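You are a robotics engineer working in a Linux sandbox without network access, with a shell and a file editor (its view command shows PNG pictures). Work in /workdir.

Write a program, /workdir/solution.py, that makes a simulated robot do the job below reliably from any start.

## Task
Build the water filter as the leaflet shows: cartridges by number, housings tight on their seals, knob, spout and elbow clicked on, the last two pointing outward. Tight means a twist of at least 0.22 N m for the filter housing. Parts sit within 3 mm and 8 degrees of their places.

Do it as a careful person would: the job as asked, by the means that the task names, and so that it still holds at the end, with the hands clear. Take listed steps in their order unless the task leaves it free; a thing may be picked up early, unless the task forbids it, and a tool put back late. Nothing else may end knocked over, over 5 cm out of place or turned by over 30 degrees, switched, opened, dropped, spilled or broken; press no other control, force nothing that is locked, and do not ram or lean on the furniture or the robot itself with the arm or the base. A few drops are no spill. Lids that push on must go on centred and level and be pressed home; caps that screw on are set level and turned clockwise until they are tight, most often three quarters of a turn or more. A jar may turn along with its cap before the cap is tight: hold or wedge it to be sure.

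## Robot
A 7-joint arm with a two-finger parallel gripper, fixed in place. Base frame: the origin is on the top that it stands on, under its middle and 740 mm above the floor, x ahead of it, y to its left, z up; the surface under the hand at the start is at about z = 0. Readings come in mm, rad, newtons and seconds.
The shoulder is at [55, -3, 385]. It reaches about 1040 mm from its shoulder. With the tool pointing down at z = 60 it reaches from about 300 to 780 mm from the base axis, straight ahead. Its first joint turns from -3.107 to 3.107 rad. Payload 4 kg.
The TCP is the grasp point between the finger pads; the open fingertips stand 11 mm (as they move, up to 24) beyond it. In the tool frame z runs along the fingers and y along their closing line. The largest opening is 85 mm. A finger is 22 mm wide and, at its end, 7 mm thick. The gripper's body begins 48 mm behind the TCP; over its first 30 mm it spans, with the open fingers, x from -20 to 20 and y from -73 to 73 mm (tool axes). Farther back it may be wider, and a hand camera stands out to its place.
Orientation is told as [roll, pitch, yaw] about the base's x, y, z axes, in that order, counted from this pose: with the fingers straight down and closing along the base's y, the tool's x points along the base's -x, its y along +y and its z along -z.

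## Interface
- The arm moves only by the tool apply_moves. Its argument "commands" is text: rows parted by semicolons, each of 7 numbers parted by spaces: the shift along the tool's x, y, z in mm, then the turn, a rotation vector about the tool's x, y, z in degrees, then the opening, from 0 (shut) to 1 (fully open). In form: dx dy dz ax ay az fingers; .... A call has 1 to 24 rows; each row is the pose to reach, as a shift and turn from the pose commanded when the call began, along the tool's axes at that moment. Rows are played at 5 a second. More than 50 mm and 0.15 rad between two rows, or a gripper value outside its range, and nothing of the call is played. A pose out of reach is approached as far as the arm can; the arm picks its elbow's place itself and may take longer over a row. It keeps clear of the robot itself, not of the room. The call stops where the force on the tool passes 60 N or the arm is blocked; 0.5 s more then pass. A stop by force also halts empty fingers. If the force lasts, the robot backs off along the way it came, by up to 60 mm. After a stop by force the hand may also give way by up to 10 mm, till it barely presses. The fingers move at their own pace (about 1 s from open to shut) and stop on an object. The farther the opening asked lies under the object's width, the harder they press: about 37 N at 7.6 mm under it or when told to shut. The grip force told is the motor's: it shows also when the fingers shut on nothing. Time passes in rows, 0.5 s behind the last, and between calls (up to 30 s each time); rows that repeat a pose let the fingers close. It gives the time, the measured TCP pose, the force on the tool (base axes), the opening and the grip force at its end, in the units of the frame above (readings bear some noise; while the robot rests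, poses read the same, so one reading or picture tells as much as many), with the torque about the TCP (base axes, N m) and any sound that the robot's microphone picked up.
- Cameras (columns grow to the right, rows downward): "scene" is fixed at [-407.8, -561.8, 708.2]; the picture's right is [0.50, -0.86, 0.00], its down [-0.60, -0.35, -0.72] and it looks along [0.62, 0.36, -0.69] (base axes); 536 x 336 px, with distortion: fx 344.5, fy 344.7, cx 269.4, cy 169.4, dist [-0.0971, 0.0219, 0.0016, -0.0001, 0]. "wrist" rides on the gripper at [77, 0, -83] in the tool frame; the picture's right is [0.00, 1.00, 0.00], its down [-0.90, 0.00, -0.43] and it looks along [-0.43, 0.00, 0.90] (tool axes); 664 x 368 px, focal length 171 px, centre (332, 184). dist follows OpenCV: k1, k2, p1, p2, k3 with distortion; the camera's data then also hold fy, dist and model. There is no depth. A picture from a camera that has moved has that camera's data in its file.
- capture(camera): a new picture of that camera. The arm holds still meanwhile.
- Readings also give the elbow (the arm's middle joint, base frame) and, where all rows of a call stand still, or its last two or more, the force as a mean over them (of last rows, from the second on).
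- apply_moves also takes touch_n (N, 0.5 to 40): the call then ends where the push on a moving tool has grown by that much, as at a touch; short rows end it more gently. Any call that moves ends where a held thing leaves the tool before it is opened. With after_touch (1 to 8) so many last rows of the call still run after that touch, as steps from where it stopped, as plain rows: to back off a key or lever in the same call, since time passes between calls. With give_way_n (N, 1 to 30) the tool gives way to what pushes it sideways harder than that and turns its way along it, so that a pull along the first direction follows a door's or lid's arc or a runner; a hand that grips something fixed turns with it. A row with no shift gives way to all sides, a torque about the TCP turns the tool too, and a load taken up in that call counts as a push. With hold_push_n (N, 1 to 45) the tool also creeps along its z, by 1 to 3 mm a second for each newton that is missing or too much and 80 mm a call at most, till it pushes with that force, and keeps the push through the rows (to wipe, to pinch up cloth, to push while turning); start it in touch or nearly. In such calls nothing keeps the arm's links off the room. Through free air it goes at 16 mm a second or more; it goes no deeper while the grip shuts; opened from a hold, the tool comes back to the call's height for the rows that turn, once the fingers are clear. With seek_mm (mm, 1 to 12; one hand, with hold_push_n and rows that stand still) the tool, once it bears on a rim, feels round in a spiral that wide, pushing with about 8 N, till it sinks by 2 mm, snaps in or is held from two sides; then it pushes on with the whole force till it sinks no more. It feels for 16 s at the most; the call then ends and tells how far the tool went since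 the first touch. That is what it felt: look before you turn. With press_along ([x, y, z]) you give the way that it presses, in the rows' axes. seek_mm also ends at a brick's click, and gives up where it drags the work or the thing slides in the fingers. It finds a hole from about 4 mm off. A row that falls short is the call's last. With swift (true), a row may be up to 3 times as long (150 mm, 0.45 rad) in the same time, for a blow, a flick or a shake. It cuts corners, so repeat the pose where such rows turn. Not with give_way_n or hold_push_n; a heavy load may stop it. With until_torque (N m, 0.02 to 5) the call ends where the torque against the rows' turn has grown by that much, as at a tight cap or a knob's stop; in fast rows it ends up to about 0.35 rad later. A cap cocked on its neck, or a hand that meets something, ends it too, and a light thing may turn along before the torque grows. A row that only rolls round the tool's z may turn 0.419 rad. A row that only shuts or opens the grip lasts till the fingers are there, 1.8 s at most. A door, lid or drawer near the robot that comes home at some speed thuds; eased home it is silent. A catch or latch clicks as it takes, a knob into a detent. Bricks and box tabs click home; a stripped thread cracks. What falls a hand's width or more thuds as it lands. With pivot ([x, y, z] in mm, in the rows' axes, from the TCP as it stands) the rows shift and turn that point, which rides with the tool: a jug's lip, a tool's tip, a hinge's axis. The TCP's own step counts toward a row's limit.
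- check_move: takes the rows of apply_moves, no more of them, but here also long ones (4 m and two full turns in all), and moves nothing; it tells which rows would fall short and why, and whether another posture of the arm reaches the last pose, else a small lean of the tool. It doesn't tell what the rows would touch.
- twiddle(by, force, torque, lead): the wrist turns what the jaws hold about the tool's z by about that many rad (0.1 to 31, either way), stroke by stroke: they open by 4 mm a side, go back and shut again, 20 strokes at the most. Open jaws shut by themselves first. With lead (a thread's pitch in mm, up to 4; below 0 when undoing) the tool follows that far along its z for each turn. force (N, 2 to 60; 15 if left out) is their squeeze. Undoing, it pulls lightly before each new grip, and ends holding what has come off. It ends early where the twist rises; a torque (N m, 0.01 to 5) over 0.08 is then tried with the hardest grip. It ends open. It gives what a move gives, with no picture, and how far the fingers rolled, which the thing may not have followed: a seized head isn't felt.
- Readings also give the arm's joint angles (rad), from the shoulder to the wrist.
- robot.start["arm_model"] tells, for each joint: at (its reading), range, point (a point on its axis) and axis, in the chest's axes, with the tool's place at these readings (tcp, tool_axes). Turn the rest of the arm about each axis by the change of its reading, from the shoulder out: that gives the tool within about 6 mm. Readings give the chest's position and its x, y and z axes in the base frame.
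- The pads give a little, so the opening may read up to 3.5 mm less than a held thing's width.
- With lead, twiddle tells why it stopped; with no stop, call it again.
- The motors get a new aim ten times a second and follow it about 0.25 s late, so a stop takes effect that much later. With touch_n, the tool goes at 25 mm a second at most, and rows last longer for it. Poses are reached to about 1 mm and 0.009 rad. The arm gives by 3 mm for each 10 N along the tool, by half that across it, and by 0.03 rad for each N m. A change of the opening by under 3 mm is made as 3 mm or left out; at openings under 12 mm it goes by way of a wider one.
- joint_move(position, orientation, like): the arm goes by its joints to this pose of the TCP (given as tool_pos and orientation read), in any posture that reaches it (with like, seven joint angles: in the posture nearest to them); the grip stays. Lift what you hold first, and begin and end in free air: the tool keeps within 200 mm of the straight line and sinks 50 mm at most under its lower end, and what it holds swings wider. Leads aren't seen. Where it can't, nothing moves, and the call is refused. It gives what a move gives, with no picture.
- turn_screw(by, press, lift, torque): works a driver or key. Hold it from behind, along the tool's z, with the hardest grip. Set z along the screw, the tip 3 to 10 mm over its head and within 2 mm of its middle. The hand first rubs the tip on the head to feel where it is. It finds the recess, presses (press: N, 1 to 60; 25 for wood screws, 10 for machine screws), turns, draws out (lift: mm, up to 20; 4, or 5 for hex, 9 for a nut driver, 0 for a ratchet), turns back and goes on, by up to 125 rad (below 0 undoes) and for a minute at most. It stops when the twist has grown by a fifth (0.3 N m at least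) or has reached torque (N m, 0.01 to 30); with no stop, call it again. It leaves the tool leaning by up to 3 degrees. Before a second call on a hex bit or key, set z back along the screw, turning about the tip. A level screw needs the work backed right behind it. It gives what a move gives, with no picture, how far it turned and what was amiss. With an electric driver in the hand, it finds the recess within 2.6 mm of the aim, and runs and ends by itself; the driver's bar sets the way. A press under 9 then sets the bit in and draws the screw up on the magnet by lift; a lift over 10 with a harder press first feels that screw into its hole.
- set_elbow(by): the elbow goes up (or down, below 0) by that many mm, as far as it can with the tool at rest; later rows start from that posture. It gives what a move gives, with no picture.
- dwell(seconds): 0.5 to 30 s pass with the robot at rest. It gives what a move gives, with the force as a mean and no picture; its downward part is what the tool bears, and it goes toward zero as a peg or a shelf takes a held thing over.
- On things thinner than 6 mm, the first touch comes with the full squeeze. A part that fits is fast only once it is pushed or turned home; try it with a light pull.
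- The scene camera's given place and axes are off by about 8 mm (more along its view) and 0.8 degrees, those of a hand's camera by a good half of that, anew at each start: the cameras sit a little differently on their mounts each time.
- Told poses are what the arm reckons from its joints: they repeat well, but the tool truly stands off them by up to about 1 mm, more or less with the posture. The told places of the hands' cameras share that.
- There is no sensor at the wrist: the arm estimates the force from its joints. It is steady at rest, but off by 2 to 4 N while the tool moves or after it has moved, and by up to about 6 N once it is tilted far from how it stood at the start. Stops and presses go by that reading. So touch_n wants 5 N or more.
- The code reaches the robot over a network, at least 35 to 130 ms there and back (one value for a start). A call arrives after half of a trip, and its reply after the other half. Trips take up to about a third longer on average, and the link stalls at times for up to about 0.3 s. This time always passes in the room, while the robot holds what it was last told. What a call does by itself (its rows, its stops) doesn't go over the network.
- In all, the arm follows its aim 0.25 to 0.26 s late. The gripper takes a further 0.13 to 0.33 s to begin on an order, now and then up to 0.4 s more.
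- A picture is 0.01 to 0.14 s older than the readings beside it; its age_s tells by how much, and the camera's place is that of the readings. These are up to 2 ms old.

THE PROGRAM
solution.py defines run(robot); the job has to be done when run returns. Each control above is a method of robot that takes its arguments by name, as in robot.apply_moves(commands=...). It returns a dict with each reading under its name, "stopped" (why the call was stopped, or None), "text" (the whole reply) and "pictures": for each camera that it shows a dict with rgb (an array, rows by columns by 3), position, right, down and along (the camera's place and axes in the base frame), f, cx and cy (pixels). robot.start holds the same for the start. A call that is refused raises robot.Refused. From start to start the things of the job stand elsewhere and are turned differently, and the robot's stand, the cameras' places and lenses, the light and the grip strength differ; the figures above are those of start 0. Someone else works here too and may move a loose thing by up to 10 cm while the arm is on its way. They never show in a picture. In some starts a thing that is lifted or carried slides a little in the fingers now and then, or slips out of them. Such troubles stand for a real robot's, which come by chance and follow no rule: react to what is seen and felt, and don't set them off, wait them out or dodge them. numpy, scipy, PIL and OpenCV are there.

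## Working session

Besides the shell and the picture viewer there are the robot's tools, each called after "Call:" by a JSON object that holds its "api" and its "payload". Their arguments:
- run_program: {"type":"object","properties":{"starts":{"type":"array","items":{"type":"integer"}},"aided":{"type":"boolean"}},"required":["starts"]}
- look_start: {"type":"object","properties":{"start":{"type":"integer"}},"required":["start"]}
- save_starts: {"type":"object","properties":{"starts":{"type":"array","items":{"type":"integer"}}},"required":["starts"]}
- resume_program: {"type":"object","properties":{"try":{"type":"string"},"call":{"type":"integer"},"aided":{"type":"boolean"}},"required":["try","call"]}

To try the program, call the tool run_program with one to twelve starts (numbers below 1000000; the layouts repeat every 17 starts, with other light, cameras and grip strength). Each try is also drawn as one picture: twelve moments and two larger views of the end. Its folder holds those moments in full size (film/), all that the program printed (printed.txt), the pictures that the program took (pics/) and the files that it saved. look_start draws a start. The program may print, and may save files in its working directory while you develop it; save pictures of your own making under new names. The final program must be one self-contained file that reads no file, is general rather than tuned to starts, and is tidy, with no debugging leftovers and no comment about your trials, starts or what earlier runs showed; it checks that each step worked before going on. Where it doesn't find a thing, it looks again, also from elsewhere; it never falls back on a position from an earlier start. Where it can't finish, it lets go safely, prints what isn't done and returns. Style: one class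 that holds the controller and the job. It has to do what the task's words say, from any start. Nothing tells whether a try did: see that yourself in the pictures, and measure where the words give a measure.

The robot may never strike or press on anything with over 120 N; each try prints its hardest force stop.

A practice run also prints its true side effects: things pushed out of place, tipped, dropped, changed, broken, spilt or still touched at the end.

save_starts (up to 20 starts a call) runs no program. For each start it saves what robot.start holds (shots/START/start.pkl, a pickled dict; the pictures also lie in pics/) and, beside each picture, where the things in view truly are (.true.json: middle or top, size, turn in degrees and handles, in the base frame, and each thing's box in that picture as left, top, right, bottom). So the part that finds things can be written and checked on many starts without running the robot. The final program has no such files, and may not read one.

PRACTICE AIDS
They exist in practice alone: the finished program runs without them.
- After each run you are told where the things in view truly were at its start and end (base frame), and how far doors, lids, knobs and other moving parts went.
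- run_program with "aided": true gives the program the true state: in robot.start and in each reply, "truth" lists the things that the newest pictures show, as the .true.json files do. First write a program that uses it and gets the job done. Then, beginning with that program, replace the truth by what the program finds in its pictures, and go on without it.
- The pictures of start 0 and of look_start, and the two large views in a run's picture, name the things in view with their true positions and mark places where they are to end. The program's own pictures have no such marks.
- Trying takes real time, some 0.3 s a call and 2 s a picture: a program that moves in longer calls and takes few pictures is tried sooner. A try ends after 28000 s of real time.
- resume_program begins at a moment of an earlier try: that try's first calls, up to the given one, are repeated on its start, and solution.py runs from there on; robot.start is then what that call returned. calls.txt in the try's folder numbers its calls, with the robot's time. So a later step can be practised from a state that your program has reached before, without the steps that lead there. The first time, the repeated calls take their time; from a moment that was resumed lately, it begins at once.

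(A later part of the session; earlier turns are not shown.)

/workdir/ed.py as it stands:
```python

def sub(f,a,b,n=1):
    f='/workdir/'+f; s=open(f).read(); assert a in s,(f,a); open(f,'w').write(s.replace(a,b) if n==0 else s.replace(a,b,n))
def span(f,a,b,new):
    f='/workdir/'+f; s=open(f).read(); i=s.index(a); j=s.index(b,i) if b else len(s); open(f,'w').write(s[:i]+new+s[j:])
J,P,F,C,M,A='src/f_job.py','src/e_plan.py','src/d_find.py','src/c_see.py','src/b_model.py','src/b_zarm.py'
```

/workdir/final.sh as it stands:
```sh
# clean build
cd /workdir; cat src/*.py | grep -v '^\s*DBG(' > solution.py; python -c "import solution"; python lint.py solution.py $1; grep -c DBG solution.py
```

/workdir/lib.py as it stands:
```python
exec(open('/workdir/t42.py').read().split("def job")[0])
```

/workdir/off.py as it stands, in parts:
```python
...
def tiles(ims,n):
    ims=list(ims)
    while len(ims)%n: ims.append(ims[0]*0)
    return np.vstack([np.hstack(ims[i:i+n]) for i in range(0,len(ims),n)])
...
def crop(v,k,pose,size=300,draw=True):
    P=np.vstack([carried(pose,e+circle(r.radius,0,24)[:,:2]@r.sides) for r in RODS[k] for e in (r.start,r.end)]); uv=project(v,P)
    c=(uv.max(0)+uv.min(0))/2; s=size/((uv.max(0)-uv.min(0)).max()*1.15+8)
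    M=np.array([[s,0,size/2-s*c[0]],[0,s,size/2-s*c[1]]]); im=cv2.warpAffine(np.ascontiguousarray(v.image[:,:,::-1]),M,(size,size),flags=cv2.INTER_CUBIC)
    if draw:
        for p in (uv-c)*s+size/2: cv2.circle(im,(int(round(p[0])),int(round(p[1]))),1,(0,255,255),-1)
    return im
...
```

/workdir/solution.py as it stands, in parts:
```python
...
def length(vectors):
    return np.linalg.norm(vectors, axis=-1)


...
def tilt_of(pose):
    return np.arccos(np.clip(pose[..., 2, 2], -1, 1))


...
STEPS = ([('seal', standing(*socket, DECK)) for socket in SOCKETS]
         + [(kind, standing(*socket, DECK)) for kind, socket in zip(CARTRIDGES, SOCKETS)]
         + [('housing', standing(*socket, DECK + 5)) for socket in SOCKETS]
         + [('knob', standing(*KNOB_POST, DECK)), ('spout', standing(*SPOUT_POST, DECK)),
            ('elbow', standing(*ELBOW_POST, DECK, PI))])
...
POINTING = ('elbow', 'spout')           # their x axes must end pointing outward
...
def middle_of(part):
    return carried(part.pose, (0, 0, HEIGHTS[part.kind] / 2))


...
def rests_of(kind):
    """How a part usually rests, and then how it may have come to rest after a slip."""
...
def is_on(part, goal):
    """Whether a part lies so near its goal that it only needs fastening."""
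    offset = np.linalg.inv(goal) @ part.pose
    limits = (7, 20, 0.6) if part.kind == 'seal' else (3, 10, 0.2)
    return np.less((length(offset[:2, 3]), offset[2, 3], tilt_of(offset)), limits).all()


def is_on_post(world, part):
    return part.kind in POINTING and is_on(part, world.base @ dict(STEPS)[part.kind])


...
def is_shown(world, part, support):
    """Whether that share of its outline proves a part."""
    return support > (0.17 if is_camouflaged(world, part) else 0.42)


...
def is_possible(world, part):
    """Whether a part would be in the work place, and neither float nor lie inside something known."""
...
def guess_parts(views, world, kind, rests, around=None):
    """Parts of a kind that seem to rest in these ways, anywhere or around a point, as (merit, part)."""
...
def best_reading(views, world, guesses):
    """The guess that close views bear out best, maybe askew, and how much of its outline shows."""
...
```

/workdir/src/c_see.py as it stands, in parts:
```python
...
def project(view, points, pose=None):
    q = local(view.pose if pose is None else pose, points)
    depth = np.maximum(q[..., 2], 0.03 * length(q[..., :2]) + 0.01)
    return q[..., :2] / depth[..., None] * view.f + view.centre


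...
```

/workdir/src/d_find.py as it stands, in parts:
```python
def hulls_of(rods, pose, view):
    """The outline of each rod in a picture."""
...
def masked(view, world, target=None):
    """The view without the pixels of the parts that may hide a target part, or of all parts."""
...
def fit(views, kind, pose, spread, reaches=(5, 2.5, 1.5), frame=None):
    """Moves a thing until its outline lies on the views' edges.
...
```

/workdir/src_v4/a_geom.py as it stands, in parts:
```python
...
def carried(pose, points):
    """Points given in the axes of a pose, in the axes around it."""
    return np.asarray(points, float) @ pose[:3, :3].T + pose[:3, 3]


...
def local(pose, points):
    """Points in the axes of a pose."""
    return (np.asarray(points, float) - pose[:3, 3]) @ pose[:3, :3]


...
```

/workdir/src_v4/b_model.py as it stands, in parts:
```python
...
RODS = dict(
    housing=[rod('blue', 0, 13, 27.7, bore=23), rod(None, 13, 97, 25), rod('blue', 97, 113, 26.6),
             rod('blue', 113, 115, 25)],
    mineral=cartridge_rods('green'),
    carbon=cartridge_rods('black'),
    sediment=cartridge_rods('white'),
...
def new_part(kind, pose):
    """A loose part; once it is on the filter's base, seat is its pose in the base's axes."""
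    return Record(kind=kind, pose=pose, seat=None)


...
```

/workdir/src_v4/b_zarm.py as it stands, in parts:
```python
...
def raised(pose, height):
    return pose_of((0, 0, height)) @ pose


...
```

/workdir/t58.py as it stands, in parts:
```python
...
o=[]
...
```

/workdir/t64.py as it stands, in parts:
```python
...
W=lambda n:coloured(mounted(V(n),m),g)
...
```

```bash
cd /workdir && cat > t65.py <<'E'
exec(open('t64.py').read().split("for pair in")[0])
ims=[]
for pair in ((457,459),(669,671),(688,690)):
    vs=[masked(W(n),w,new_part('elbow',goal)) for n in pair]
    print([np.round(local(goal,v.pose[:3,3])) for v in vs])
    for v in vs:
        c=project(v,carried(goal,(6,0,25))); im=cv2.resize(cv2.getRectSubPix(v.image[...,::-1].copy(),(70,70),tuple(map(float,c))),(420,420),interpolation=cv2.INTER_CUBIC)
        for h,col in((0,(0,255,0)),(13,(0,0,255))):
            for H in hulls_of(RODS['elbow'][1::2],raised(goal,h),v): cv2.polylines(im,[((H-c+35)*6).astype(np.int32)],True,col,1)
        ims.append(im)
vs=[masked(W(n),w,new_part('elbow',goal)) for n in (457,459,490,493,664,667)]
for h in (0,6,13):
    p,s=fit(vs,'elbow',raised(goal,h),(6,6,10,.3,.3,.3),(10,6,3,1.5)); o=np.linalg.inv(goal)@p; print(h,round(s,2),o[:3,3],Rotation.from_matrix(o[:3,:3]).as_rotvec(degrees=True))
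cv2.imwrite('v/elbow508b.png',tiles(ims[::2]+ims[1::2],3))
E
python t65.py
```

```text
0.9907048799380326 [416.2   30.82]
0.9429892141756548 [413.86  31.28]
[array([ 60., -23., 244.]), array([-50., -40., 183.])]
[array([135.,   0., 175.]), array([134.,  -4., 121.])]
[array([ 60., -23., 243.]), array([-49., -40., 184.])]
0 0.59 [0.31 1.06 6.07] [ 1.75 15.5  -0.26]
6 0.56 [0.34 1.09 5.99] [ 1.88 15.46 -0.2 ]
13 0.58 [0.27 1.07 6.18] [ 1.84 15.58 -0.22]
```

View /workdir/v/elbow508b.png

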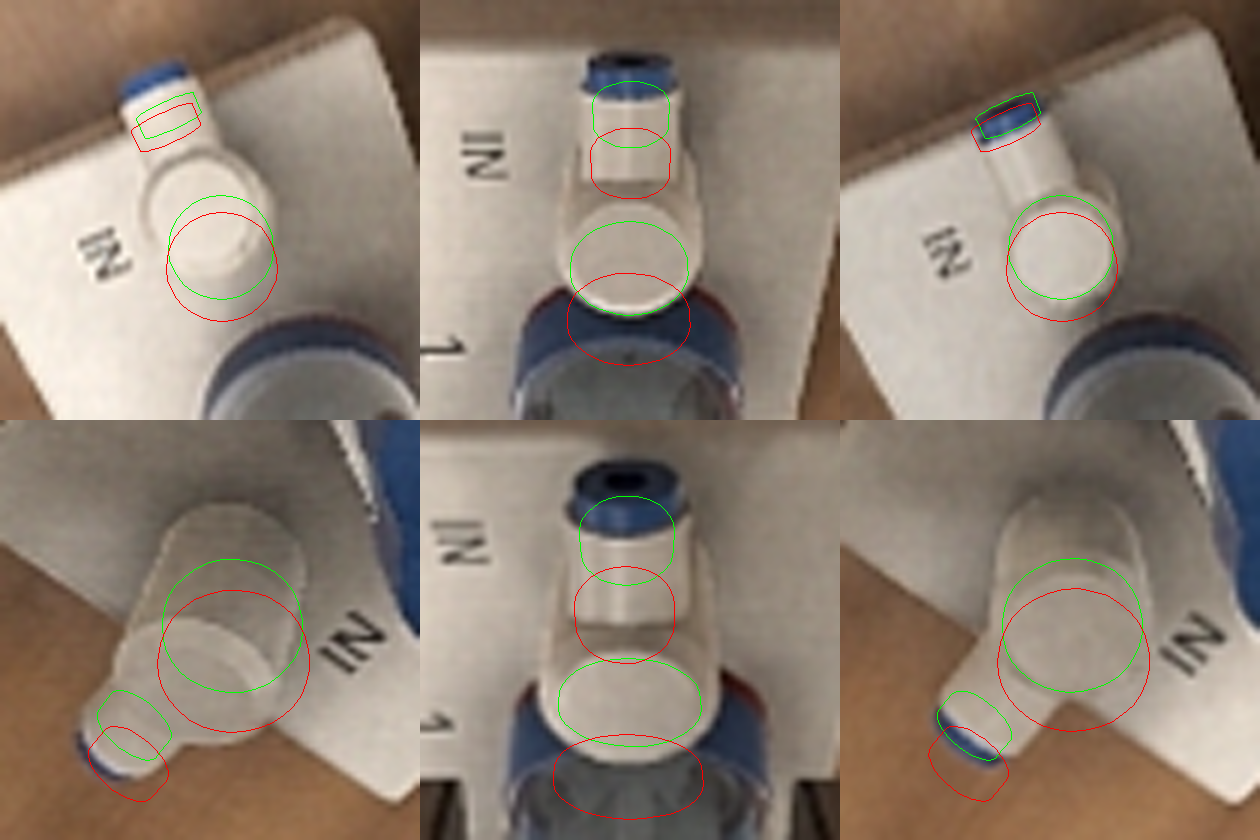

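```bash
cd /workdir; md5sum solution.py dev/clean_052.py; grep -H "doubt elbow" runs/0[345]*/o.txt | python -c "
import sys,re,numpy as np
for l in sys.stdin:
    m=re.search(r'runs/(\S+)/o.txt: ?(\d+) doubt elbow (\S+) (\S+) \[(.*?)\] (\S+) ?(.*)',l)
    p=np.array(m.group(5).split(),float)
    d=np.hypot(p[0]+145.5,p[1]-8)
    if d<14: print(m.group(1),m.group(2),'merit',m.group(3),'support',m.group(4),'off %.1f'%d,'tilt',m.group(6),m.group(7)[:44])
"; grep -n "is_on_post\|is_camouflaged" src/*.py | cut -c1-150
```

```text
d1ece0f3ace6793d354d35cebec66671  solution.py
d1ece0f3ace6793d354d35cebec66671  dev/clean_052.py
032_start2 781 merit inf support 0.19 off 6.2 tilt 1.57 true [285.2 1.4 -42.2] tilt 90 yaw -62
032_start2 871 merit inf support 0.15 off 3.1 tilt 1.57 true [285 5.8 -42.2] tilt 90 yaw -65
032_start2 916 merit inf support 0.2 off 6.1 tilt 1.57 true [285.2 1.6 -42.2] tilt 90 yaw -62
034_start204 465 merit inf support 0.29 off 2.4 tilt 0 true [0.8 -1.1 1] tilt 0 yaw 7
034_start204 578 merit inf support 0.34 off 1.6 tilt 0 true [0.6 -0.6 1] tilt 0 yaw 5
038_start214 256 merit inf support 0.19 off 12.8 tilt 1.57 true [41.3 109.2 -42.2] tilt 90 yaw 90
041_start214 182 merit inf support 0.18 off 4.8 tilt 1.57 true [31.7 111.4 -42.2] tilt 90 yaw 137
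043_start232 366 merit inf support 0.75 off 3.2 tilt 0.23 true [-0.8 1.8 -2.4] tilt 0 yaw -1
045_start232 398 merit inf support 0.49 off 1.0 tilt 0 true [-0.2 -0.4 1] tilt 0 yaw -0
045_start237 526 merit inf support 0.48 off 0.3 tilt 0 true [-0.4 -0.9 1] tilt 0 yaw 0
045_start237 582 merit inf support 0.4 off 0.9 tilt 0 true [-0.3 -0.4 1] tilt 0 yaw -1
045_start244 431 merit inf support 0.5 off 0.3 tilt 0 true [-1.6 -0.2 1] tilt 0 yaw 0
045_start246 456 merit inf support 0.46 off 1.0 tilt 0 true [0.1 -0.7 1] tilt 0 yaw -0
045_start247 426 merit inf support 0.53 off 0.6 tilt 0 true [-0.6 -0.8 1] tilt 0 yaw -1
045_start248 435 merit inf support 0.55 off 0.7 tilt 0 true [-0.1 0.6 1] tilt 0 yaw 2
045_start250 504 merit inf support 0.47 off 0.7 tilt 0 true [-0.2 -0.9 1] tilt 0 yaw 1
045_start255 509 merit inf support 0.27 off 0.8 tilt 0 true [-0.7 -0.9 1] tilt 0 yaw 0
047_start301 504 merit inf support 0.47 off 0.9 tilt 0 true [0.8 -0.1 0] tilt 0 yaw -1
047_start301 544 merit inf support 0.49 off 1.1 tilt 0 true [0.7 0 0] tilt 0 yaw 1
047_start301 584 merit inf support 0.47 off 1.0 tilt 0 true [0.6 0.1 0] tilt 0 yaw 1
047_start301 624 merit inf support 0.49 off 1.5 tilt 0 true [0.3 0.3 0] tilt 0 yaw 3
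047_start301 664 merit inf support 0.49 off 1.5 tilt 0 true [0.2 0.2 0] tilt 0 yaw 3
047_start307 620 merit inf support 0.43 off 0.6 tilt 0 true [1.9 -0.7 1] tilt 0 yaw 1
048_start307 376 merit inf support 0.39 off 0.5 tilt 0 true [1.4 -0.2 1] tilt 0 yaw -1
048_start310 488 merit inf support 0.16 off 11.6 tilt 1.57 true [-149.3 98.4 -35.2] tilt 0 yaw -109
src/d_find.py:146:def is_on_post(world, part):
src/d_find.py:150:def is_camouflaged(world, part):
src/d_find.py:152:    return part.kind == 'elbow' and is_on_post(world, part)
src/d_find.py:157:    return support > (0.17 if is_camouflaged(world, part) else 0.42)
src/d_find.py:162:    shift = 0.15 if is_camouflaged(world, part) else 6
src/d_find.py:213:        differs = abs(tilt_of(askew_pose) - tilt_of(pose)) > 0.15 and not is_camouflaged(world, level)
src/f_job.py:301:        if is_on_post(self.world, part):
```

```bash
cd /workdir && python - <<'E'
exec(open('ed.py').read())
sub(F,'''    return part.kind in POINTING and is_on(part, world.base @ dict(STEPS)[part.kind])
''','''    """Whether a part is the spout or the elbow on its post, even if cocked there."""
    offset = np.linalg.inv(world.base @ dict(STEPS)[part.kind]) @ part.pose
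    return part.kind in POINTING and length(offset[:2, 3]) < 8 and tilt_of(offset) < 0.4
''')
sub(F,"(0.17 if is_camouflaged","(0.21 if is_camouflaged")
E
cat > t66.py <<'E'
exec(open('t64.py').read().split("for pair in")[0])
for pair in ((490,493),(549,551),(606,608),(664,667),(688,690)):
    guess=new_part('elbow',goal); vs=[masked(W(n),w,guess) for n in pair]
    others=guess_parts(vs,w,'elbow',rests_of('elbow'),middle_of(guess))
    part,s=best_reading(vs,w,[guess]+[o for _,o in others[:3]]); o=np.linalg.inv(goal)@part.pose
    print(pair,round(s,2),o[:3,3],round(tilt_of(o),2),is_shown(w,part,s),is_possible(w,part))
E
python t66.py; ./final.sh all; diff dev/clean_052.py solution.py; cp solution.py dev/clean_053.py; md5sum solution.py
```

```text
0.9907048799380326 [416.2   30.82]
0.9429892141756548 [413.86  31.28]
(490, 493) 0.28 [3.08 3.18 0.  ] 0.0 True True
(549, 551) 0.3 [13.71 -1.19 30.  ] 1.57 False True
(606, 608) 0.28 [2.57 2.65 0.  ] 0.0 True True
(664, 667) 0.3 [3.47 3.31 0.  ] 0.0 True True
(688, 690) 0.4 [0.13 0.29 0.  ] 0.0 True True
0
694c694,696
<     return part.kind in POINTING and is_on(part, world.base @ dict(STEPS)[part.kind])
---
>     """Whether a part is the spout or the elbow on its post, even if cocked there."""
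>     offset = np.linalg.inv(world.base @ dict(STEPS)[part.kind]) @ part.pose
>     return part.kind in POINTING and length(offset[:2, 3]) < 8 and tilt_of(offset) < 0.4
704c706
<     return support > (0.17 if is_camouflaged(world, part) else 0.42)
---
>     return support > (0.21 if is_camouflaged(world, part) else 0.42)
1bd1975a8e9578a3c7f43535b9253964  solution.py
```

Call:
{"api": "run_program", "payload": {"starts": [510,511,512,513,514,515,516,517,521,525]}}

```text
start 510: the program ran to its end; ended at 993 s after 426 calls; force stops 0; side effects: none; picture: runs/053_start510/film.png
truly, at the start (base frame, mm): water filter base middle [110.0, -240.0, 34.0], turned -130.0 degrees; housing seal middle [247.0, -303.0, 19.0], turned -142.0 degrees; sediment cartridge middle [339.0, -265.0, 50.0], turned -129.0 degrees; housing seal middle [176.0, -358.0, 19.0], turned -142.0 degrees; carbon cartridge middle [256.0, -44.0, 50.0], turned 142.0 degrees; housing seal middle [105.0, -413.0, 19.0], turned -142.0 degrees; mineral cartridge middle [369.0, -216.0, 50.0], turned 47.0 degrees; filter housing middle [-155.0, -346.0, 58.0], turned -48.0 degrees; filter housing middle [-21.0, -470.0, 58.0], turned -131.0 degrees; filter housing middle [52.0, -528.0, 58.0], turned -102.0 degrees; gooseneck spout middle [-95.0, -432.0, 65.0], turned 36.0 degrees; inlet elbow middle [399.0, -18.0, 18.0], turned 4.0 degrees; flow knob middle [305.0, -192.0, 13.0], turned -85.0 degrees; leaflet middle [280.0, -525.0, 133.0], turned -134.0 degrees
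truly, at the end (base frame, mm): water filter base middle [108.0, -239.0, 34.0], turned -130.0 degrees; sediment cartridge middle [169.0, -180.0, 92.0], turned -80.0 degrees; carbon cartridge middle [115.0, -245.0, 92.0], turned 72.0 degrees; mineral cartridge middle [59.0, -309.0, 92.0], turned -13.0 degrees; filter housing middle [170.0, -180.0, 104.0], turned 5.0 degrees; filter housing middle [114.0, -244.0, 104.0], turned -174.0 degrees; filter housing middle [59.0, -309.0, 104.0], turned -121.0 degrees; gooseneck spout middle [21.0, -382.0, 107.0], turned -130.0 degrees; inlet elbow middle [214.0, -127.0, 60.0], turned -131.0 degrees; flow knob middle [-7.0, -333.0, 55.0], turned 157.0 degrees; seal rest middle [176.0, -358.0, 8.0], turned -142.0 degrees

start 511: the program ran to its end; ended at 888 s after 386 calls; force stops 0; side effects: none; picture: runs/053_start511/film.png
truly, at the start (base frame, mm): water filter base middle [436.0, -77.0, 34.0], turned -49.0 degrees; housing seal middle [473.0, 58.0, 19.0], turned -46.0 degrees; sediment cartridge middle [328.0, 183.0, 50.0], turned -75.0 degrees; housing seal middle [535.0, -7.0, 19.0], turned -46.0 degrees; carbon cartridge middle [238.0, 28.0, 50.0], turned 37.0 degrees; housing seal middle [598.0, -72.0, 19.0], turned -46.0 degrees; mineral cartridge middle [402.0, 153.0, 50.0], turned 132.0 degrees; filter housing middle [441.0, -307.0, 58.0], turned -142.0 degrees; filter housing middle [653.0, -259.0, 58.0], turned -44.0 degrees; filter housing middle [742.0, -153.0, 58.0], turned -17.0 degrees; gooseneck spout middle [529.0, -436.0, 65.0], turned -152.0 degrees; flow knob middle [371.0, 231.0, 13.0], turned -34.0 degrees
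truly, at the end (base frame, mm): water filter base middle [435.0, -77.0, 34.0], turned -48.0 degrees; sediment cartridge middle [384.0, -9.0, 92.0], turned -83.0 degrees; carbon cartridge middle [441.0, -72.0, 92.0], turned 7.0 degrees; mineral cartridge middle [497.0, -135.0, 92.0], turned 92.0 degrees; filter housing middle [384.0, -8.0, 104.0], turned -116.0 degrees; filter housing middle [498.0, -135.0, 104.0], turned -73.0 degrees; filter housing middle [441.0, -72.0, 104.0], turned -34.0 degrees; gooseneck spout middle [565.0, -183.0, 107.0], turned -48.0 degrees; inlet elbow middle [339.0, 43.0, 60.0], turned -48.0 degrees; flow knob middle [512.0, -204.0, 55.0], turned -163.0 degrees; seal rest middle [536.0, -9.0, 8.0], turned -46.0 degrees; leaflet middle [667.0, 147.0, 133.0], turned -45.0 degrees

start 512: the program ran to its end; ended at 1034 s after 411 calls; force stops 0; side effects: none; picture: runs/053_start512/film.png
truly, at the start (base frame, mm): water filter base middle [357.0, -251.0, 34.0], turned -174.0 degrees; housing seal middle [478.0, -395.0, 19.0], turned 174.0 degrees; sediment cartridge middle [608.0, -287.0, 50.0], turned -55.0 degrees; housing seal middle [388.0, -386.0, 19.0], turned 174.0 degrees; carbon cartridge middle [602.0, -105.0, 50.0], turned -133.0 degrees; housing seal middle [299.0, -377.0, 19.0], turned 174.0 degrees; mineral cartridge middle [608.0, -353.0, 50.0], turned -113.0 degrees; filter housing middle [212.0, -91.0, 58.0], turned 58.0 degrees; filter housing middle [37.0, -246.0, 58.0], turned 149.0 degrees; filter housing middle [43.0, -366.0, 58.0], turned 178.0 degrees; gooseneck spout middle [-28.0, -163.0, 65.0], turned -159.0 degrees; inlet elbow middle [754.0, -281.0, 18.0], turned 88.0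 degrees; flow knob middle [716.0, -192.0, 13.0], turned -95.0 degrees; seal rest middle [388.0, -386.0, 8.0], turned 174.0 degrees; leaflet middle [322.0, -549.0, 133.0], turned -179.0 degrees
truly, at the end (base frame, mm): water filter base middle [357.0, -250.0, 34.0], turned -174.0 degrees; sediment cartridge middle [442.0, -249.0, 92.0], turned -16.0 degrees; carbon cartridge middle [358.0, -259.0, 92.0], turned -153.0 degrees; mineral cartridge middle [273.0, -267.0, 92.0], turned -113.0 degrees; filter housing middle [273.0, -267.0, 104.0], turned 81.0 degrees; filter housing middle [357.0, -258.0, 104.0], turned -137.0 degrees; filter housing middle [442.0, -250.0, 104.0], turned -152.0 degrees; gooseneck spout middle [194.0, -293.0, 107.0], turned -174.0 degrees; inlet elbow middle [510.0, -243.0, 60.0], turned -173.0 degrees; flow knob middle [209.0, -238.0, 55.0], turned 94.0 degrees; seal rest middle [389.0, -386.0, 8.0], turned 174.0 degrees; leaflet middle [322.0, -549.0, 133.0], turned -179.0 degrees
Trouble: no spout was found

start 513: the program ran to its end; ended at 1731 s after 736 calls; force stops 0; side effects: wp knob is still touched; picture: runs/053_start513/film.png
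truly, at the start (base frame, mm): water filter base middle [495.0, -75.0, 34.0], turned -47.0 degrees; housing seal middle [490.0, 79.0, 19.0], turned -44.0 degrees; sediment cartridge middle [363.0, 173.0, 50.0], turned 138.0 degrees; housing seal middle [555.0, 17.0, 19.0], turned -44.0 degrees; carbon cartridge middle [237.0, -69.0, 50.0], turned 146.0 degrees; housing seal middle [620.0, -45.0, 19.0], turned -44.0 degrees; mineral cartridge middle [353.0, 252.0, 50.0], turned 160.0 degrees; filter housing middle [509.0, -351.0, 58.0], turned 58.0 degrees; filter housing middle [691.0, -280.0, 58.0], turned -84.0 degrees; filter housing middle [753.0, -210.0, 58.0], turned -135.0 degrees; gooseneck spout middle [597.0, -457.0, 65.0], turned 74.0 degrees; inlet elbow middle [246.0, 45.0, 18.0], turned -53.0 degrees; flow knob middle [270.0, 178.0, 13.0], turned -46.0 degrees; seal rest middle [555.0, 17.0, 8.0], turned -44.0 degrees; leaflet middle [682.0, 110.0, 133.0], turned -49.0 degrees
truly, at the end (base frame, mm): water filter base middle [494.0, -75.0, 34.0], turned -47.0 degrees; sediment cartridge middle [442.0, -8.0, 92.0], turned 78.0 degrees; housing seal middle [558.0, -131.0, 44.0], turned 54.0 degrees; carbon cartridge middle [501.0, -70.0, 92.0], turned 156.0 degrees; housing seal middle [442.0, -7.0, 45.0], turned 76.0 degrees; mineral cartridge middle [559.0, -131.0, 92.0], turned 100.0 degrees; filter housing middle [442.0, -7.0, 104.0], turned 41.0 degrees; filter housing middle [500.0, -70.0, 104.0], turned -158.0 degrees; filter housing middle [558.0, -132.0, 104.0], turned -177.0 degrees; gooseneck spout middle [597.0, -457.0, 65.0], turned 74.0 degrees; inlet elbow middle [246.0, 45.0, 18.0], turned -53.0 degrees; flow knob middle [106.0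, 47.0, 17.0], turned -75.0 degrees; leaflet middle [682.0, 110.0, 133.0], turned -49.0 degrees; seal rest middle [555.0, 18.0, 8.0], turned -44.0 degrees
Trouble: the knob slipped out of the fingers
Trouble: no knob was found
Trouble: no knob was found
Trouble: no knob was found
Trouble: no knob was found
Trouble: no knob was found
Trouble: no knob was found
Trouble: no knob was found
Trouble: no knob was found
Giving up: the knob could not be fitted. Not fitted: knob, spout, elbow

start 514: the program ran to its end; ended at 993 s after 428 calls; force stops 0; side effects: none; picture: runs/053_start514/film.png
truly, at the start (base frame, mm): water filter base middle [413.0, -97.0, 34.0], turned -39.0 degrees; housing seal middle [464.0, 77.0, 19.0], turned -51.0 degrees; sediment cartridge middle [370.0, 115.0, 50.0], turned 109.0 degrees; housing seal middle [520.0, 7.0, 19.0], turned -51.0 degrees; carbon cartridge middle [243.0, 50.0, 50.0], turned 76.0 degrees; housing seal middle [576.0, -64.0, 19.0], turned -51.0 degrees; mineral cartridge middle [297.0, 226.0, 50.0], turned 97.0 degrees; filter housing middle [583.0, -263.0, 58.0], turned -31.0 degrees; filter housing middle [667.0, -202.0, 58.0], turned -45.0 degrees; filter housing middle [754.0, -79.0, 58.0], turned 163.0 degrees; gooseneck spout middle [489.0, -393.0, 65.0], turned 39.0 degrees; inlet elbow middle [232.0, 134.0, 18.0], turned 32.0 degrees; flow knob middle [213.0, 269.0, 13.0], turned 36.0 degrees; leaflet middle [610.0, 214.0, 133.0], turned -44.0 degrees; seal rest middle [520.0, 7.0, 8.0], turned -51.0 degrees
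truly, at the end (base frame, mm): water filter base middle [412.0, -98.0, 34.0], turned -39.0 degrees; sediment cartridge middle [351.0, -38.0, 92.0], turned 79.0 degrees; carbon cartridge middle [417.0, -92.0, 92.0], turned 57.0 degrees; mineral cartridge middle [483.0, -145.0, 92.0], turned 37.0 degrees; filter housing middle [483.0, -145.0, 104.0], turned -84.0 degrees; filter housing middle [417.0, -92.0, 104.0], turned -65.0 degrees; filter housing middle [351.0, -38.0, 104.0], turned 129.0 degrees; gooseneck spout middle [557.0, -182.0, 107.0], turned -39.0 degrees; inlet elbow middle [298.0, 5.0, 60.0], turned -39.0 degrees; flow knob middle [508.0, -211.0, 55.0], turned -34.0 degrees; seal rest middle [520.0, 8.0, 8.0], turned -52.0 degrees; leaflet middle [610.0, 214.0, 133.0], turned -44.0 degrees
Trouble: the seal slipped out of the fingers

start 515: the program ran to its end; ended at 849 s after 347 calls; force stops 0; side effects: none; picture: runs/053_start515/film.png
truly, at the start (base frame, mm): water filter base middle [65.0, -316.0, 34.0], turned -143.0 degrees; housing seal middle [196.0, -370.0, 19.0], turned -124.0 degrees; sediment cartridge middle [276.0, -336.0, 50.0], turned 71.0 degrees; housing seal middle [146.0, -444.0, 19.0], turned -124.0 degrees; carbon cartridge middle [183.0, -112.0, 50.0], turned -1.0 degrees; housing seal middle [95.0, -519.0, 19.0], turned -124.0 degrees; mineral cartridge middle [301.0, -222.0, 50.0], turned -54.0 degrees; filter housing middle [-264.0, -373.0, 58.0], turned -133.0 degrees; filter housing middle [-103.0, -513.0, 58.0], turned -62.0 degrees; filter housing middle [62.0, -651.0, 58.0], turned 164.0 degrees; gooseneck spout middle [-308.0, -471.0, 65.0], turned 111.0 degrees; inlet elbow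 middle [274.0, -128.0, 18.0], turned -44.0 degrees; flow knob middle [430.0, -259.0, 13.0], turned -19.0 degrees; seal rest middle [146.0, -444.0, 8.0], turned -124.0 degrees; leaflet middle [314.0, -520.0, 133.0], turned -135.0 degrees
truly, at the end (base frame, mm): water filter base middle [64.0, -314.0, 34.0], turned -143.0 degrees; sediment cartridge middle [137.0, -270.0, 92.0], turned 92.0 degrees; carbon cartridge middle [69.0, -321.0, 92.0], turned -70.0 degrees; mineral cartridge middle [1.0, -372.0, 92.0], turned -113.0 degrees; filter housing middle [137.0, -269.0, 104.0], turned -94.0 degrees; filter housing middle [69.0, -321.0, 104.0], turned -78.0 degrees; filter housing middle [1.0, -372.0, 104.0], turned 175.0 degrees; gooseneck spout middle [-53.0, -435.0, 107.0], turned -143.0 degrees; inlet elbow middle [191.0, -228.0, 60.0], turned -143.0 degrees; flow knob middle [-69.0, -381.0, 55.0], turned 111.0 degrees; seal rest middle [141.0, -441.0, 8.0], turned -124.0 degrees; leaflet middle [314.0, -520.0, 133.0], turned -135.0 degrees

start 516: the program ran to its end; ended at 852 s after 354 calls; force stops 0; side effects: none; picture: runs/053_start516/film.png
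truly, at the start (base frame, mm): water filter base middle [296.0, -129.0, 34.0], turned -92.0 degrees; housing seal middle [414.0, -86.0, 19.0], turned -94.0 degrees; sediment cartridge middle [310.0, 80.0, 50.0], turned -171.0 degrees; housing seal middle [408.0, -176.0, 19.0], turned -94.0 degrees; carbon cartridge middle [178.0, 94.0, 50.0], turned 159.0 degrees; housing seal middle [402.0, -266.0, 19.0], turned -94.0 degrees; mineral cartridge middle [499.0, 102.0, 50.0], turned 132.0 degrees; filter housing middle [120.0, -301.0, 58.0], turned 57.0 degrees; filter housing middle [251.0, -371.0, 58.0], turned -88.0 degrees; filter housing middle [396.0, -498.0, 58.0], turned 29.0 degrees; gooseneck spout middle [154.0, -386.0, 65.0], turned -170.0 degrees; inlet elbow middle [255.0, 200.0, 18.0], turned 102.0 degrees; flow knob middle [342.0, 144.0, 13.0], turned 160.0 degrees; scrap tray middle [350.0, 353.0, 11.0], turned -90.0 degrees; leaflet middle [575.0, 553.0, 133.0], turned -90.0 degrees; leaflet middle [568.0, -158.0, 133.0], turned -87.0 degrees
truly, at the end (base frame, mm): water filter base middle [293.0, -129.0, 34.0], turned -92.0 degrees; sediment cartridge middle [304.0, -45.0, 92.0], turned 158.0 degrees; carbon cartridge middle [301.0, -129.0, 92.0], turned 92.0 degrees; mineral cartridge middle [299.0, -214.0, 92.0], turned -39.0 degrees; filter housing middle [304.0, -45.0, 104.0], turned 105.0 degrees; filter housing middle [301.0, -130.0, 104.0], turned -117.0 degrees; filter housing middle [298.0, -214.0, 104.0], turned -21.0 degrees; gooseneck spout middle [314.0, -296.0, 107.0], turned -92.0 degrees; inlet elbow middle [306.0, 24.0, 60.0], turned -92.0 degrees; flow knob middle [261.0, -274.0, 55.0], turned 20.0 degrees; seal rest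 middle [410.0, -175.0, 8.0], turned -94.0 degrees; leaflet middle [568.0, -158.0, 133.0], turned -87.0 degrees

start 517: the program ran to its end; ended at 827 s after 341 calls; force stops 0; side effects: none; picture: runs/053_start517/film.png
truly, at the start (base frame, mm): water filter base middle [268.0, 263.0, 34.0], turned -104.0 degrees; housing seal middle [405.0, 304.0, 19.0], turned -90.0 degrees; sediment cartridge middle [275.0, 523.0, 50.0], turned -3.0 degrees; housing seal middle [406.0, 214.0, 19.0], turned -90.0 degrees; carbon cartridge middle [112.0, 491.0, 50.0], turned -161.0 degrees; housing seal middle [406.0, 124.0, 19.0], turned -90.0 degrees; mineral cartridge middle [397.0, 519.0, 50.0], turned 42.0 degrees; filter housing middle [189.0, 24.0, 58.0], turned 34.0 degrees; filter housing middle [303.0, -70.0, 58.0], turned 179.0 degrees; filter housing middle [389.0, -79.0, 58.0], turned 23.0 degrees; gooseneck spout middle [160.0, -112.0, 65.0], turned 102.0 degrees; inlet elbow middle [88.0, 565.0, 18.0], turned 82.0 degrees; flow knob middle [499.0, 575.0, 13.0], turned -41.0 degrees; leaflet middle [586.0, 250.0, 133.0], turned -90.0 degrees; seal rest middle [406.0, 214.0, 8.0], turned -90.0 degrees
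truly, at the end (base frame, mm): water filter base middle [267.0, 262.0, 34.0], turned -104.0 degrees; sediment cartridge middle [295.0, 343.0, 92.0], turned -13.0 degrees; carbon cartridge middle [274.0, 260.0, 92.0], turned 159.0 degrees; mineral cartridge middle [254.0, 178.0, 92.0], turned 32.0 degrees; filter housing middle [255.0, 178.0, 104.0], turned 75.0 degrees; filter housing middle [275.0, 260.0, 104.0], turned -109.0 degrees; filter housing middle [295.0, 343.0, 104.0], turned 83.0 degrees; gooseneck spout middle [253.0, 95.0, 107.0], turned -103.0 degrees; inlet elbow middle [311.0, 409.0, 60.0], turned -105.0 degrees; flow knob middle [206.0, 127.0, 55.0], turned 39.0 degrees; seal rest middle [406.0, 214.0, 8.0], turned -90.0 degrees; leaflet middle [586.0, 250.0, 133.0], turned -90.0 degrees

start 521: the program ran to its end; ended at 1115 s after 448 calls; force stops 0; side effects: none; picture: runs/053_start521/film.png
truly, at the start (base frame, mm): water filter base middle [128.0, -239.0, 34.0], turned -141.0 degrees; housing seal middle [300.0, -285.0, 19.0], turned -134.0 degrees; sediment cartridge middle [300.0, -111.0, 50.0], turned -136.0 degrees; housing seal middle [237.0, -350.0, 19.0], turned -134.0 degrees; carbon cartridge middle [246.0, -9.0, 50.0], turned -134.0 degrees; housing seal middle [175.0, -414.0, 19.0], turned -134.0 degrees; mineral cartridge middle [391.0, -144.0, 50.0], turned -89.0 degrees; filter housing middle [-94.0, -434.0, 58.0], turned -139.0 degrees; filter housing middle [-42.0, -500.0, 58.0], turned -109.0 degrees; filter housing middle [154.0, -629.0, 58.0], turned 71.0 degrees; gooseneck spout middle [-166.0, -304.0, 65.0], turned 67.0 degrees; inlet elbow middle [329.0, -6.0, 18.0], turned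 -177.0 degrees; flow knob middle [370.0, -59.0, 13.0], turned 153.0 degrees; leaflet middle [362.0, -442.0, 133.0], turned -138.0 degrees; seal rest middle [237.0, -350.0, 8.0], turned -134.0 degrees
truly, at the end (base frame, mm): water filter base middle [127.0, -238.0, 34.0], turned -142.0 degrees; sediment cartridge middle [199.0, -192.0, 92.0], turned -168.0 degrees; carbon cartridge middle [132.0, -245.0, 92.0], turned 124.0 degrees; mineral cartridge middle [66.0, -297.0, 92.0], turned -166.0 degrees; filter housing middle [132.0, -245.0, 104.0], turned 177.0 degrees; filter housing middle [199.0, -192.0, 104.0], turned -118.0 degrees; filter housing middle [66.0, -297.0, 104.0], turned 87.0 degrees; gooseneck spout middle [14.0, -361.0, 107.0], turned -142.0 degrees; inlet elbow middle [253.0, -149.0, 60.0], turned -140.0 degrees; flow knob middle [-4.0, -308.0, 55.0], turned 12.0 degrees; seal rest middle [237.0, -349.0, 8.0], turned -134.0 degrees; leaflet middle [362.0, -442.0, 133.0], turned -138.0 degrees
Trouble: the elbow does not sit as it should

start 525: the program ran to its end; ended at 810 s after 346 calls; force stops 0; side effects: none; picture: runs/053_start525/film.png
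truly, at the start (base frame, mm): water filter base middle [417.0, 30.0, 34.0], turned -136.0 degrees; housing seal middle [584.0, 48.0, 19.0], turned -130.0 degrees; sediment cartridge middle [538.0, 266.0, 50.0], turned 143.0 degrees; housing seal middle [527.0, -21.0, 19.0], turned -130.0 degrees; carbon cartridge middle [490.0, 307.0, 50.0], turned -46.0 degrees; housing seal middle [469.0, -90.0, 19.0], turned -130.0 degrees; mineral cartridge middle [761.0, 120.0, 50.0], turned -95.0 degrees; filter housing middle [198.0, -94.0, 58.0], turned -77.0 degrees; filter housing middle [253.0, -184.0, 58.0], turned -144.0 degrees; filter housing middle [338.0, -223.0, 58.0], turned -34.0 degrees; gooseneck spout middle [127.0, -185.0, 65.0], turned -172.0 degrees; inlet elbow middle [681.0, 409.0, 18.0], turned -130.0 degrees; flow knob middle [690.0, 228.0, 13.0], turned 76.0 degrees; leaflet middle [631.0, -178.0, 133.0], turned -137.0 degrees; seal rest middle [527.0, -21.0, 8.0], turned -130.0 degrees
truly, at the end (base frame, mm): water filter base middle [412.0, 30.0, 34.0], turned -137.0 degrees; sediment cartridge middle [480.0, 82.0, 92.0], turned -178.0 degrees; carbon cartridge middle [418.0, 24.0, 92.0], turned -77.0 degrees; mineral cartridge middle [355.0, -34.0, 92.0], turned -106.0 degrees; filter housing middle [355.0, -33.0, 104.0], turned -21.0 degrees; filter housing middle [418.0, 24.0, 104.0], turned -79.0 degrees; filter housing middle [480.0, 82.0, 104.0], turned 15.0 degrees; gooseneck spout middle [309.0, -102.0, 107.0], turned -137.0 degrees; inlet elbow middle [530.0, 129.0, 60.0], turned -136.0 degrees; flow knob middle [287.0, -49.0, 55.0], turned 35.0 degrees; seal rest middle [527.0, -21.0, 8.0], turned -130.0 degrees; leaflet middle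 [631.0, -178.0, 133.0], turned -137.0 degrees
```

```bash
cd /workdir && md5sum solution.py dev/clean_053.py && wc solution.py && ls runs/053_start513 && cat runs/053_start513/printed.txt | tail -60
```

```text
1bd1975a8e9578a3c7f43535b9253964  solution.py
1bd1975a8e9578a3c7f43535b9253964  dev/clean_053.py
 1750 10180 83822 solution.py
calls.txt
film
film.png
pics
printed.txt
solution.py
Trouble: the knob slipped out of the fingers
Trouble: no knob was found
Trouble: no knob was found
Trouble: no knob was found
Trouble: no knob was found
Trouble: no knob was found
Trouble: no knob was found
Trouble: no knob was found
Trouble: no knob was found
Giving up: the knob could not be fitted. Not fitted: knob, spout, elbow
```

View /workdir/runs/053_start513/film.png

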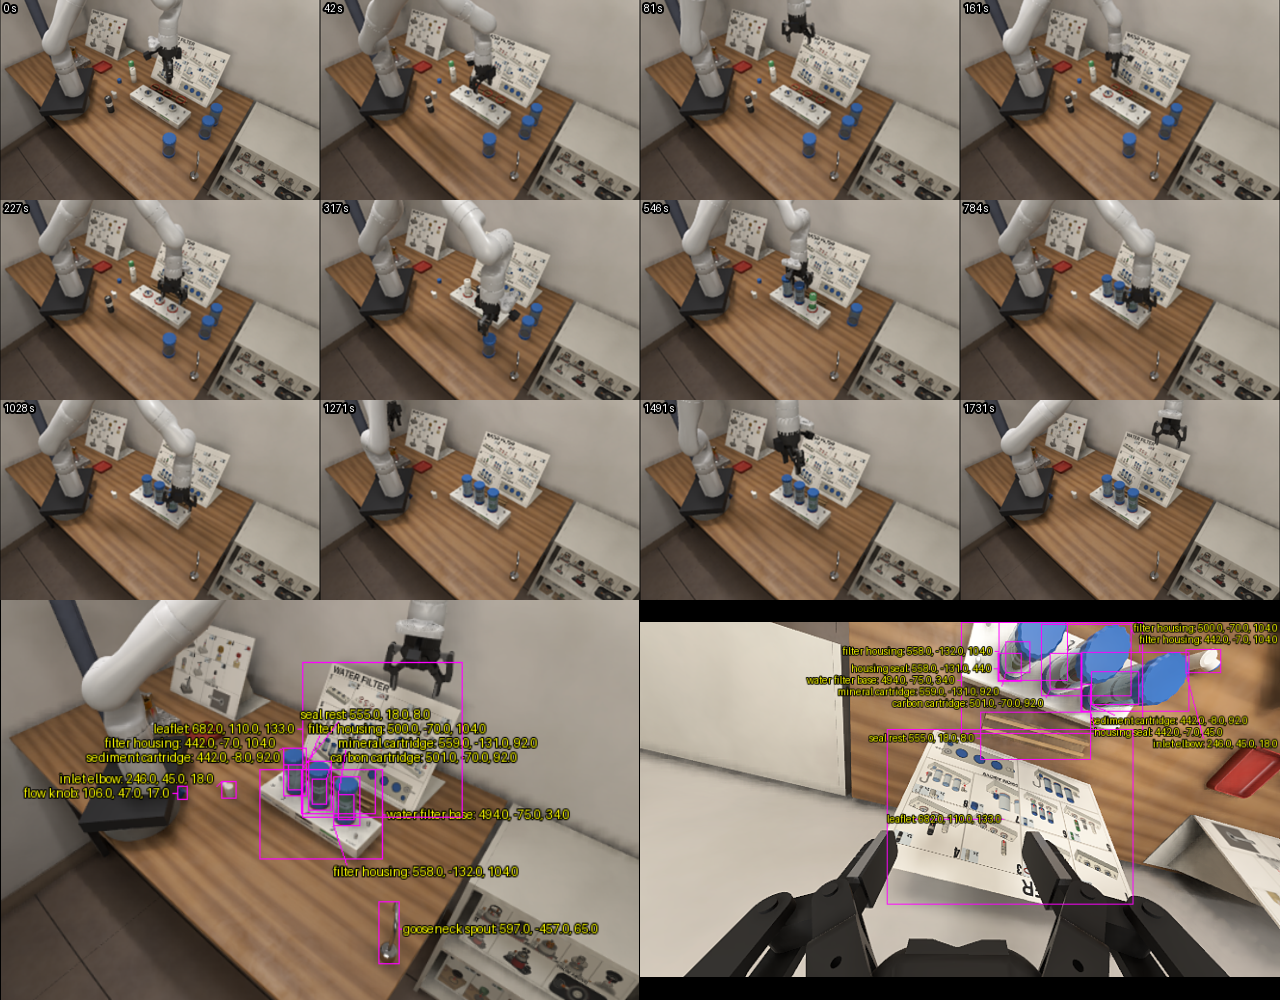

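```bash
cd /workdir && md5sum solution.py && for d in runs/053_*; do echo "== $d $(md5sum < $d/solution.py | cut -c1-8)"; cat $d/printed.txt | uniq -c; done; ls runs/053_start510/film; grep -nE "open\(|np\.load|pickle|imwrite|truth|DBG|^class |^def run|^import|^from" solution.py
```

```text
1bd1975a8e9578a3c7f43535b9253964  solution.py
== runs/053_start510 1bd1975a
== runs/053_start511 1bd1975a
== runs/053_start512 1bd1975a
      1 Trouble: no spout was found
== runs/053_start513 1bd1975a
      1 Trouble: the knob slipped out of the fingers
      8 Trouble: no knob was found
      1 Giving up: the knob could not be fitted. Not fitted: knob, spout, elbow
== runs/053_start514 1bd1975a
      1 Trouble: the seal slipped out of the fingers
== runs/053_start515 1bd1975a
== runs/053_start516 1bd1975a
== runs/053_start517 1bd1975a
== runs/053_start521 1bd1975a
      1 Trouble: the elbow does not sit as it should
== runs/053_start525 1bd1975a
00_0s.png
01_25s.png
02_68s.png
03_106s.png
04_153s.png
05_197s.png
06_280s.png
07_348s.png
08_490s.png
09_645s.png
10_908s.png
11_993s.png
5:from contextlib import suppress
6:from functools import cache, partial
7:from types import SimpleNamespace as Record
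9:import cv2
10:import numpy as np
11:from scipy import ndimage
12:from scipy.optimize import least_squares
13:from scipy.spatial.transform import Rotation, Slerp
1209:class FilterBuilder:
1749:def run(robot):
```

```bash
cd /workdir && python3 -c "
from PIL import Image, ImageDraw
import glob
ds=[d for d in sorted(glob.glob('runs/053_*')) if '513' not in d]
W=Image.new('RGB',(1920,1200))
for i,d in enumerate(ds):
    im=Image.open(d+'/film.png').convert('RGB').crop((0,600,640,1000))
    ImageDraw.Draw(im).text((5,5),d,fill=(255,255,255))
    W.paste(im,((i%3)*640,(i//3)*400))
W.save('dev/ends_053.png')
"
```

```text
(no output)
```

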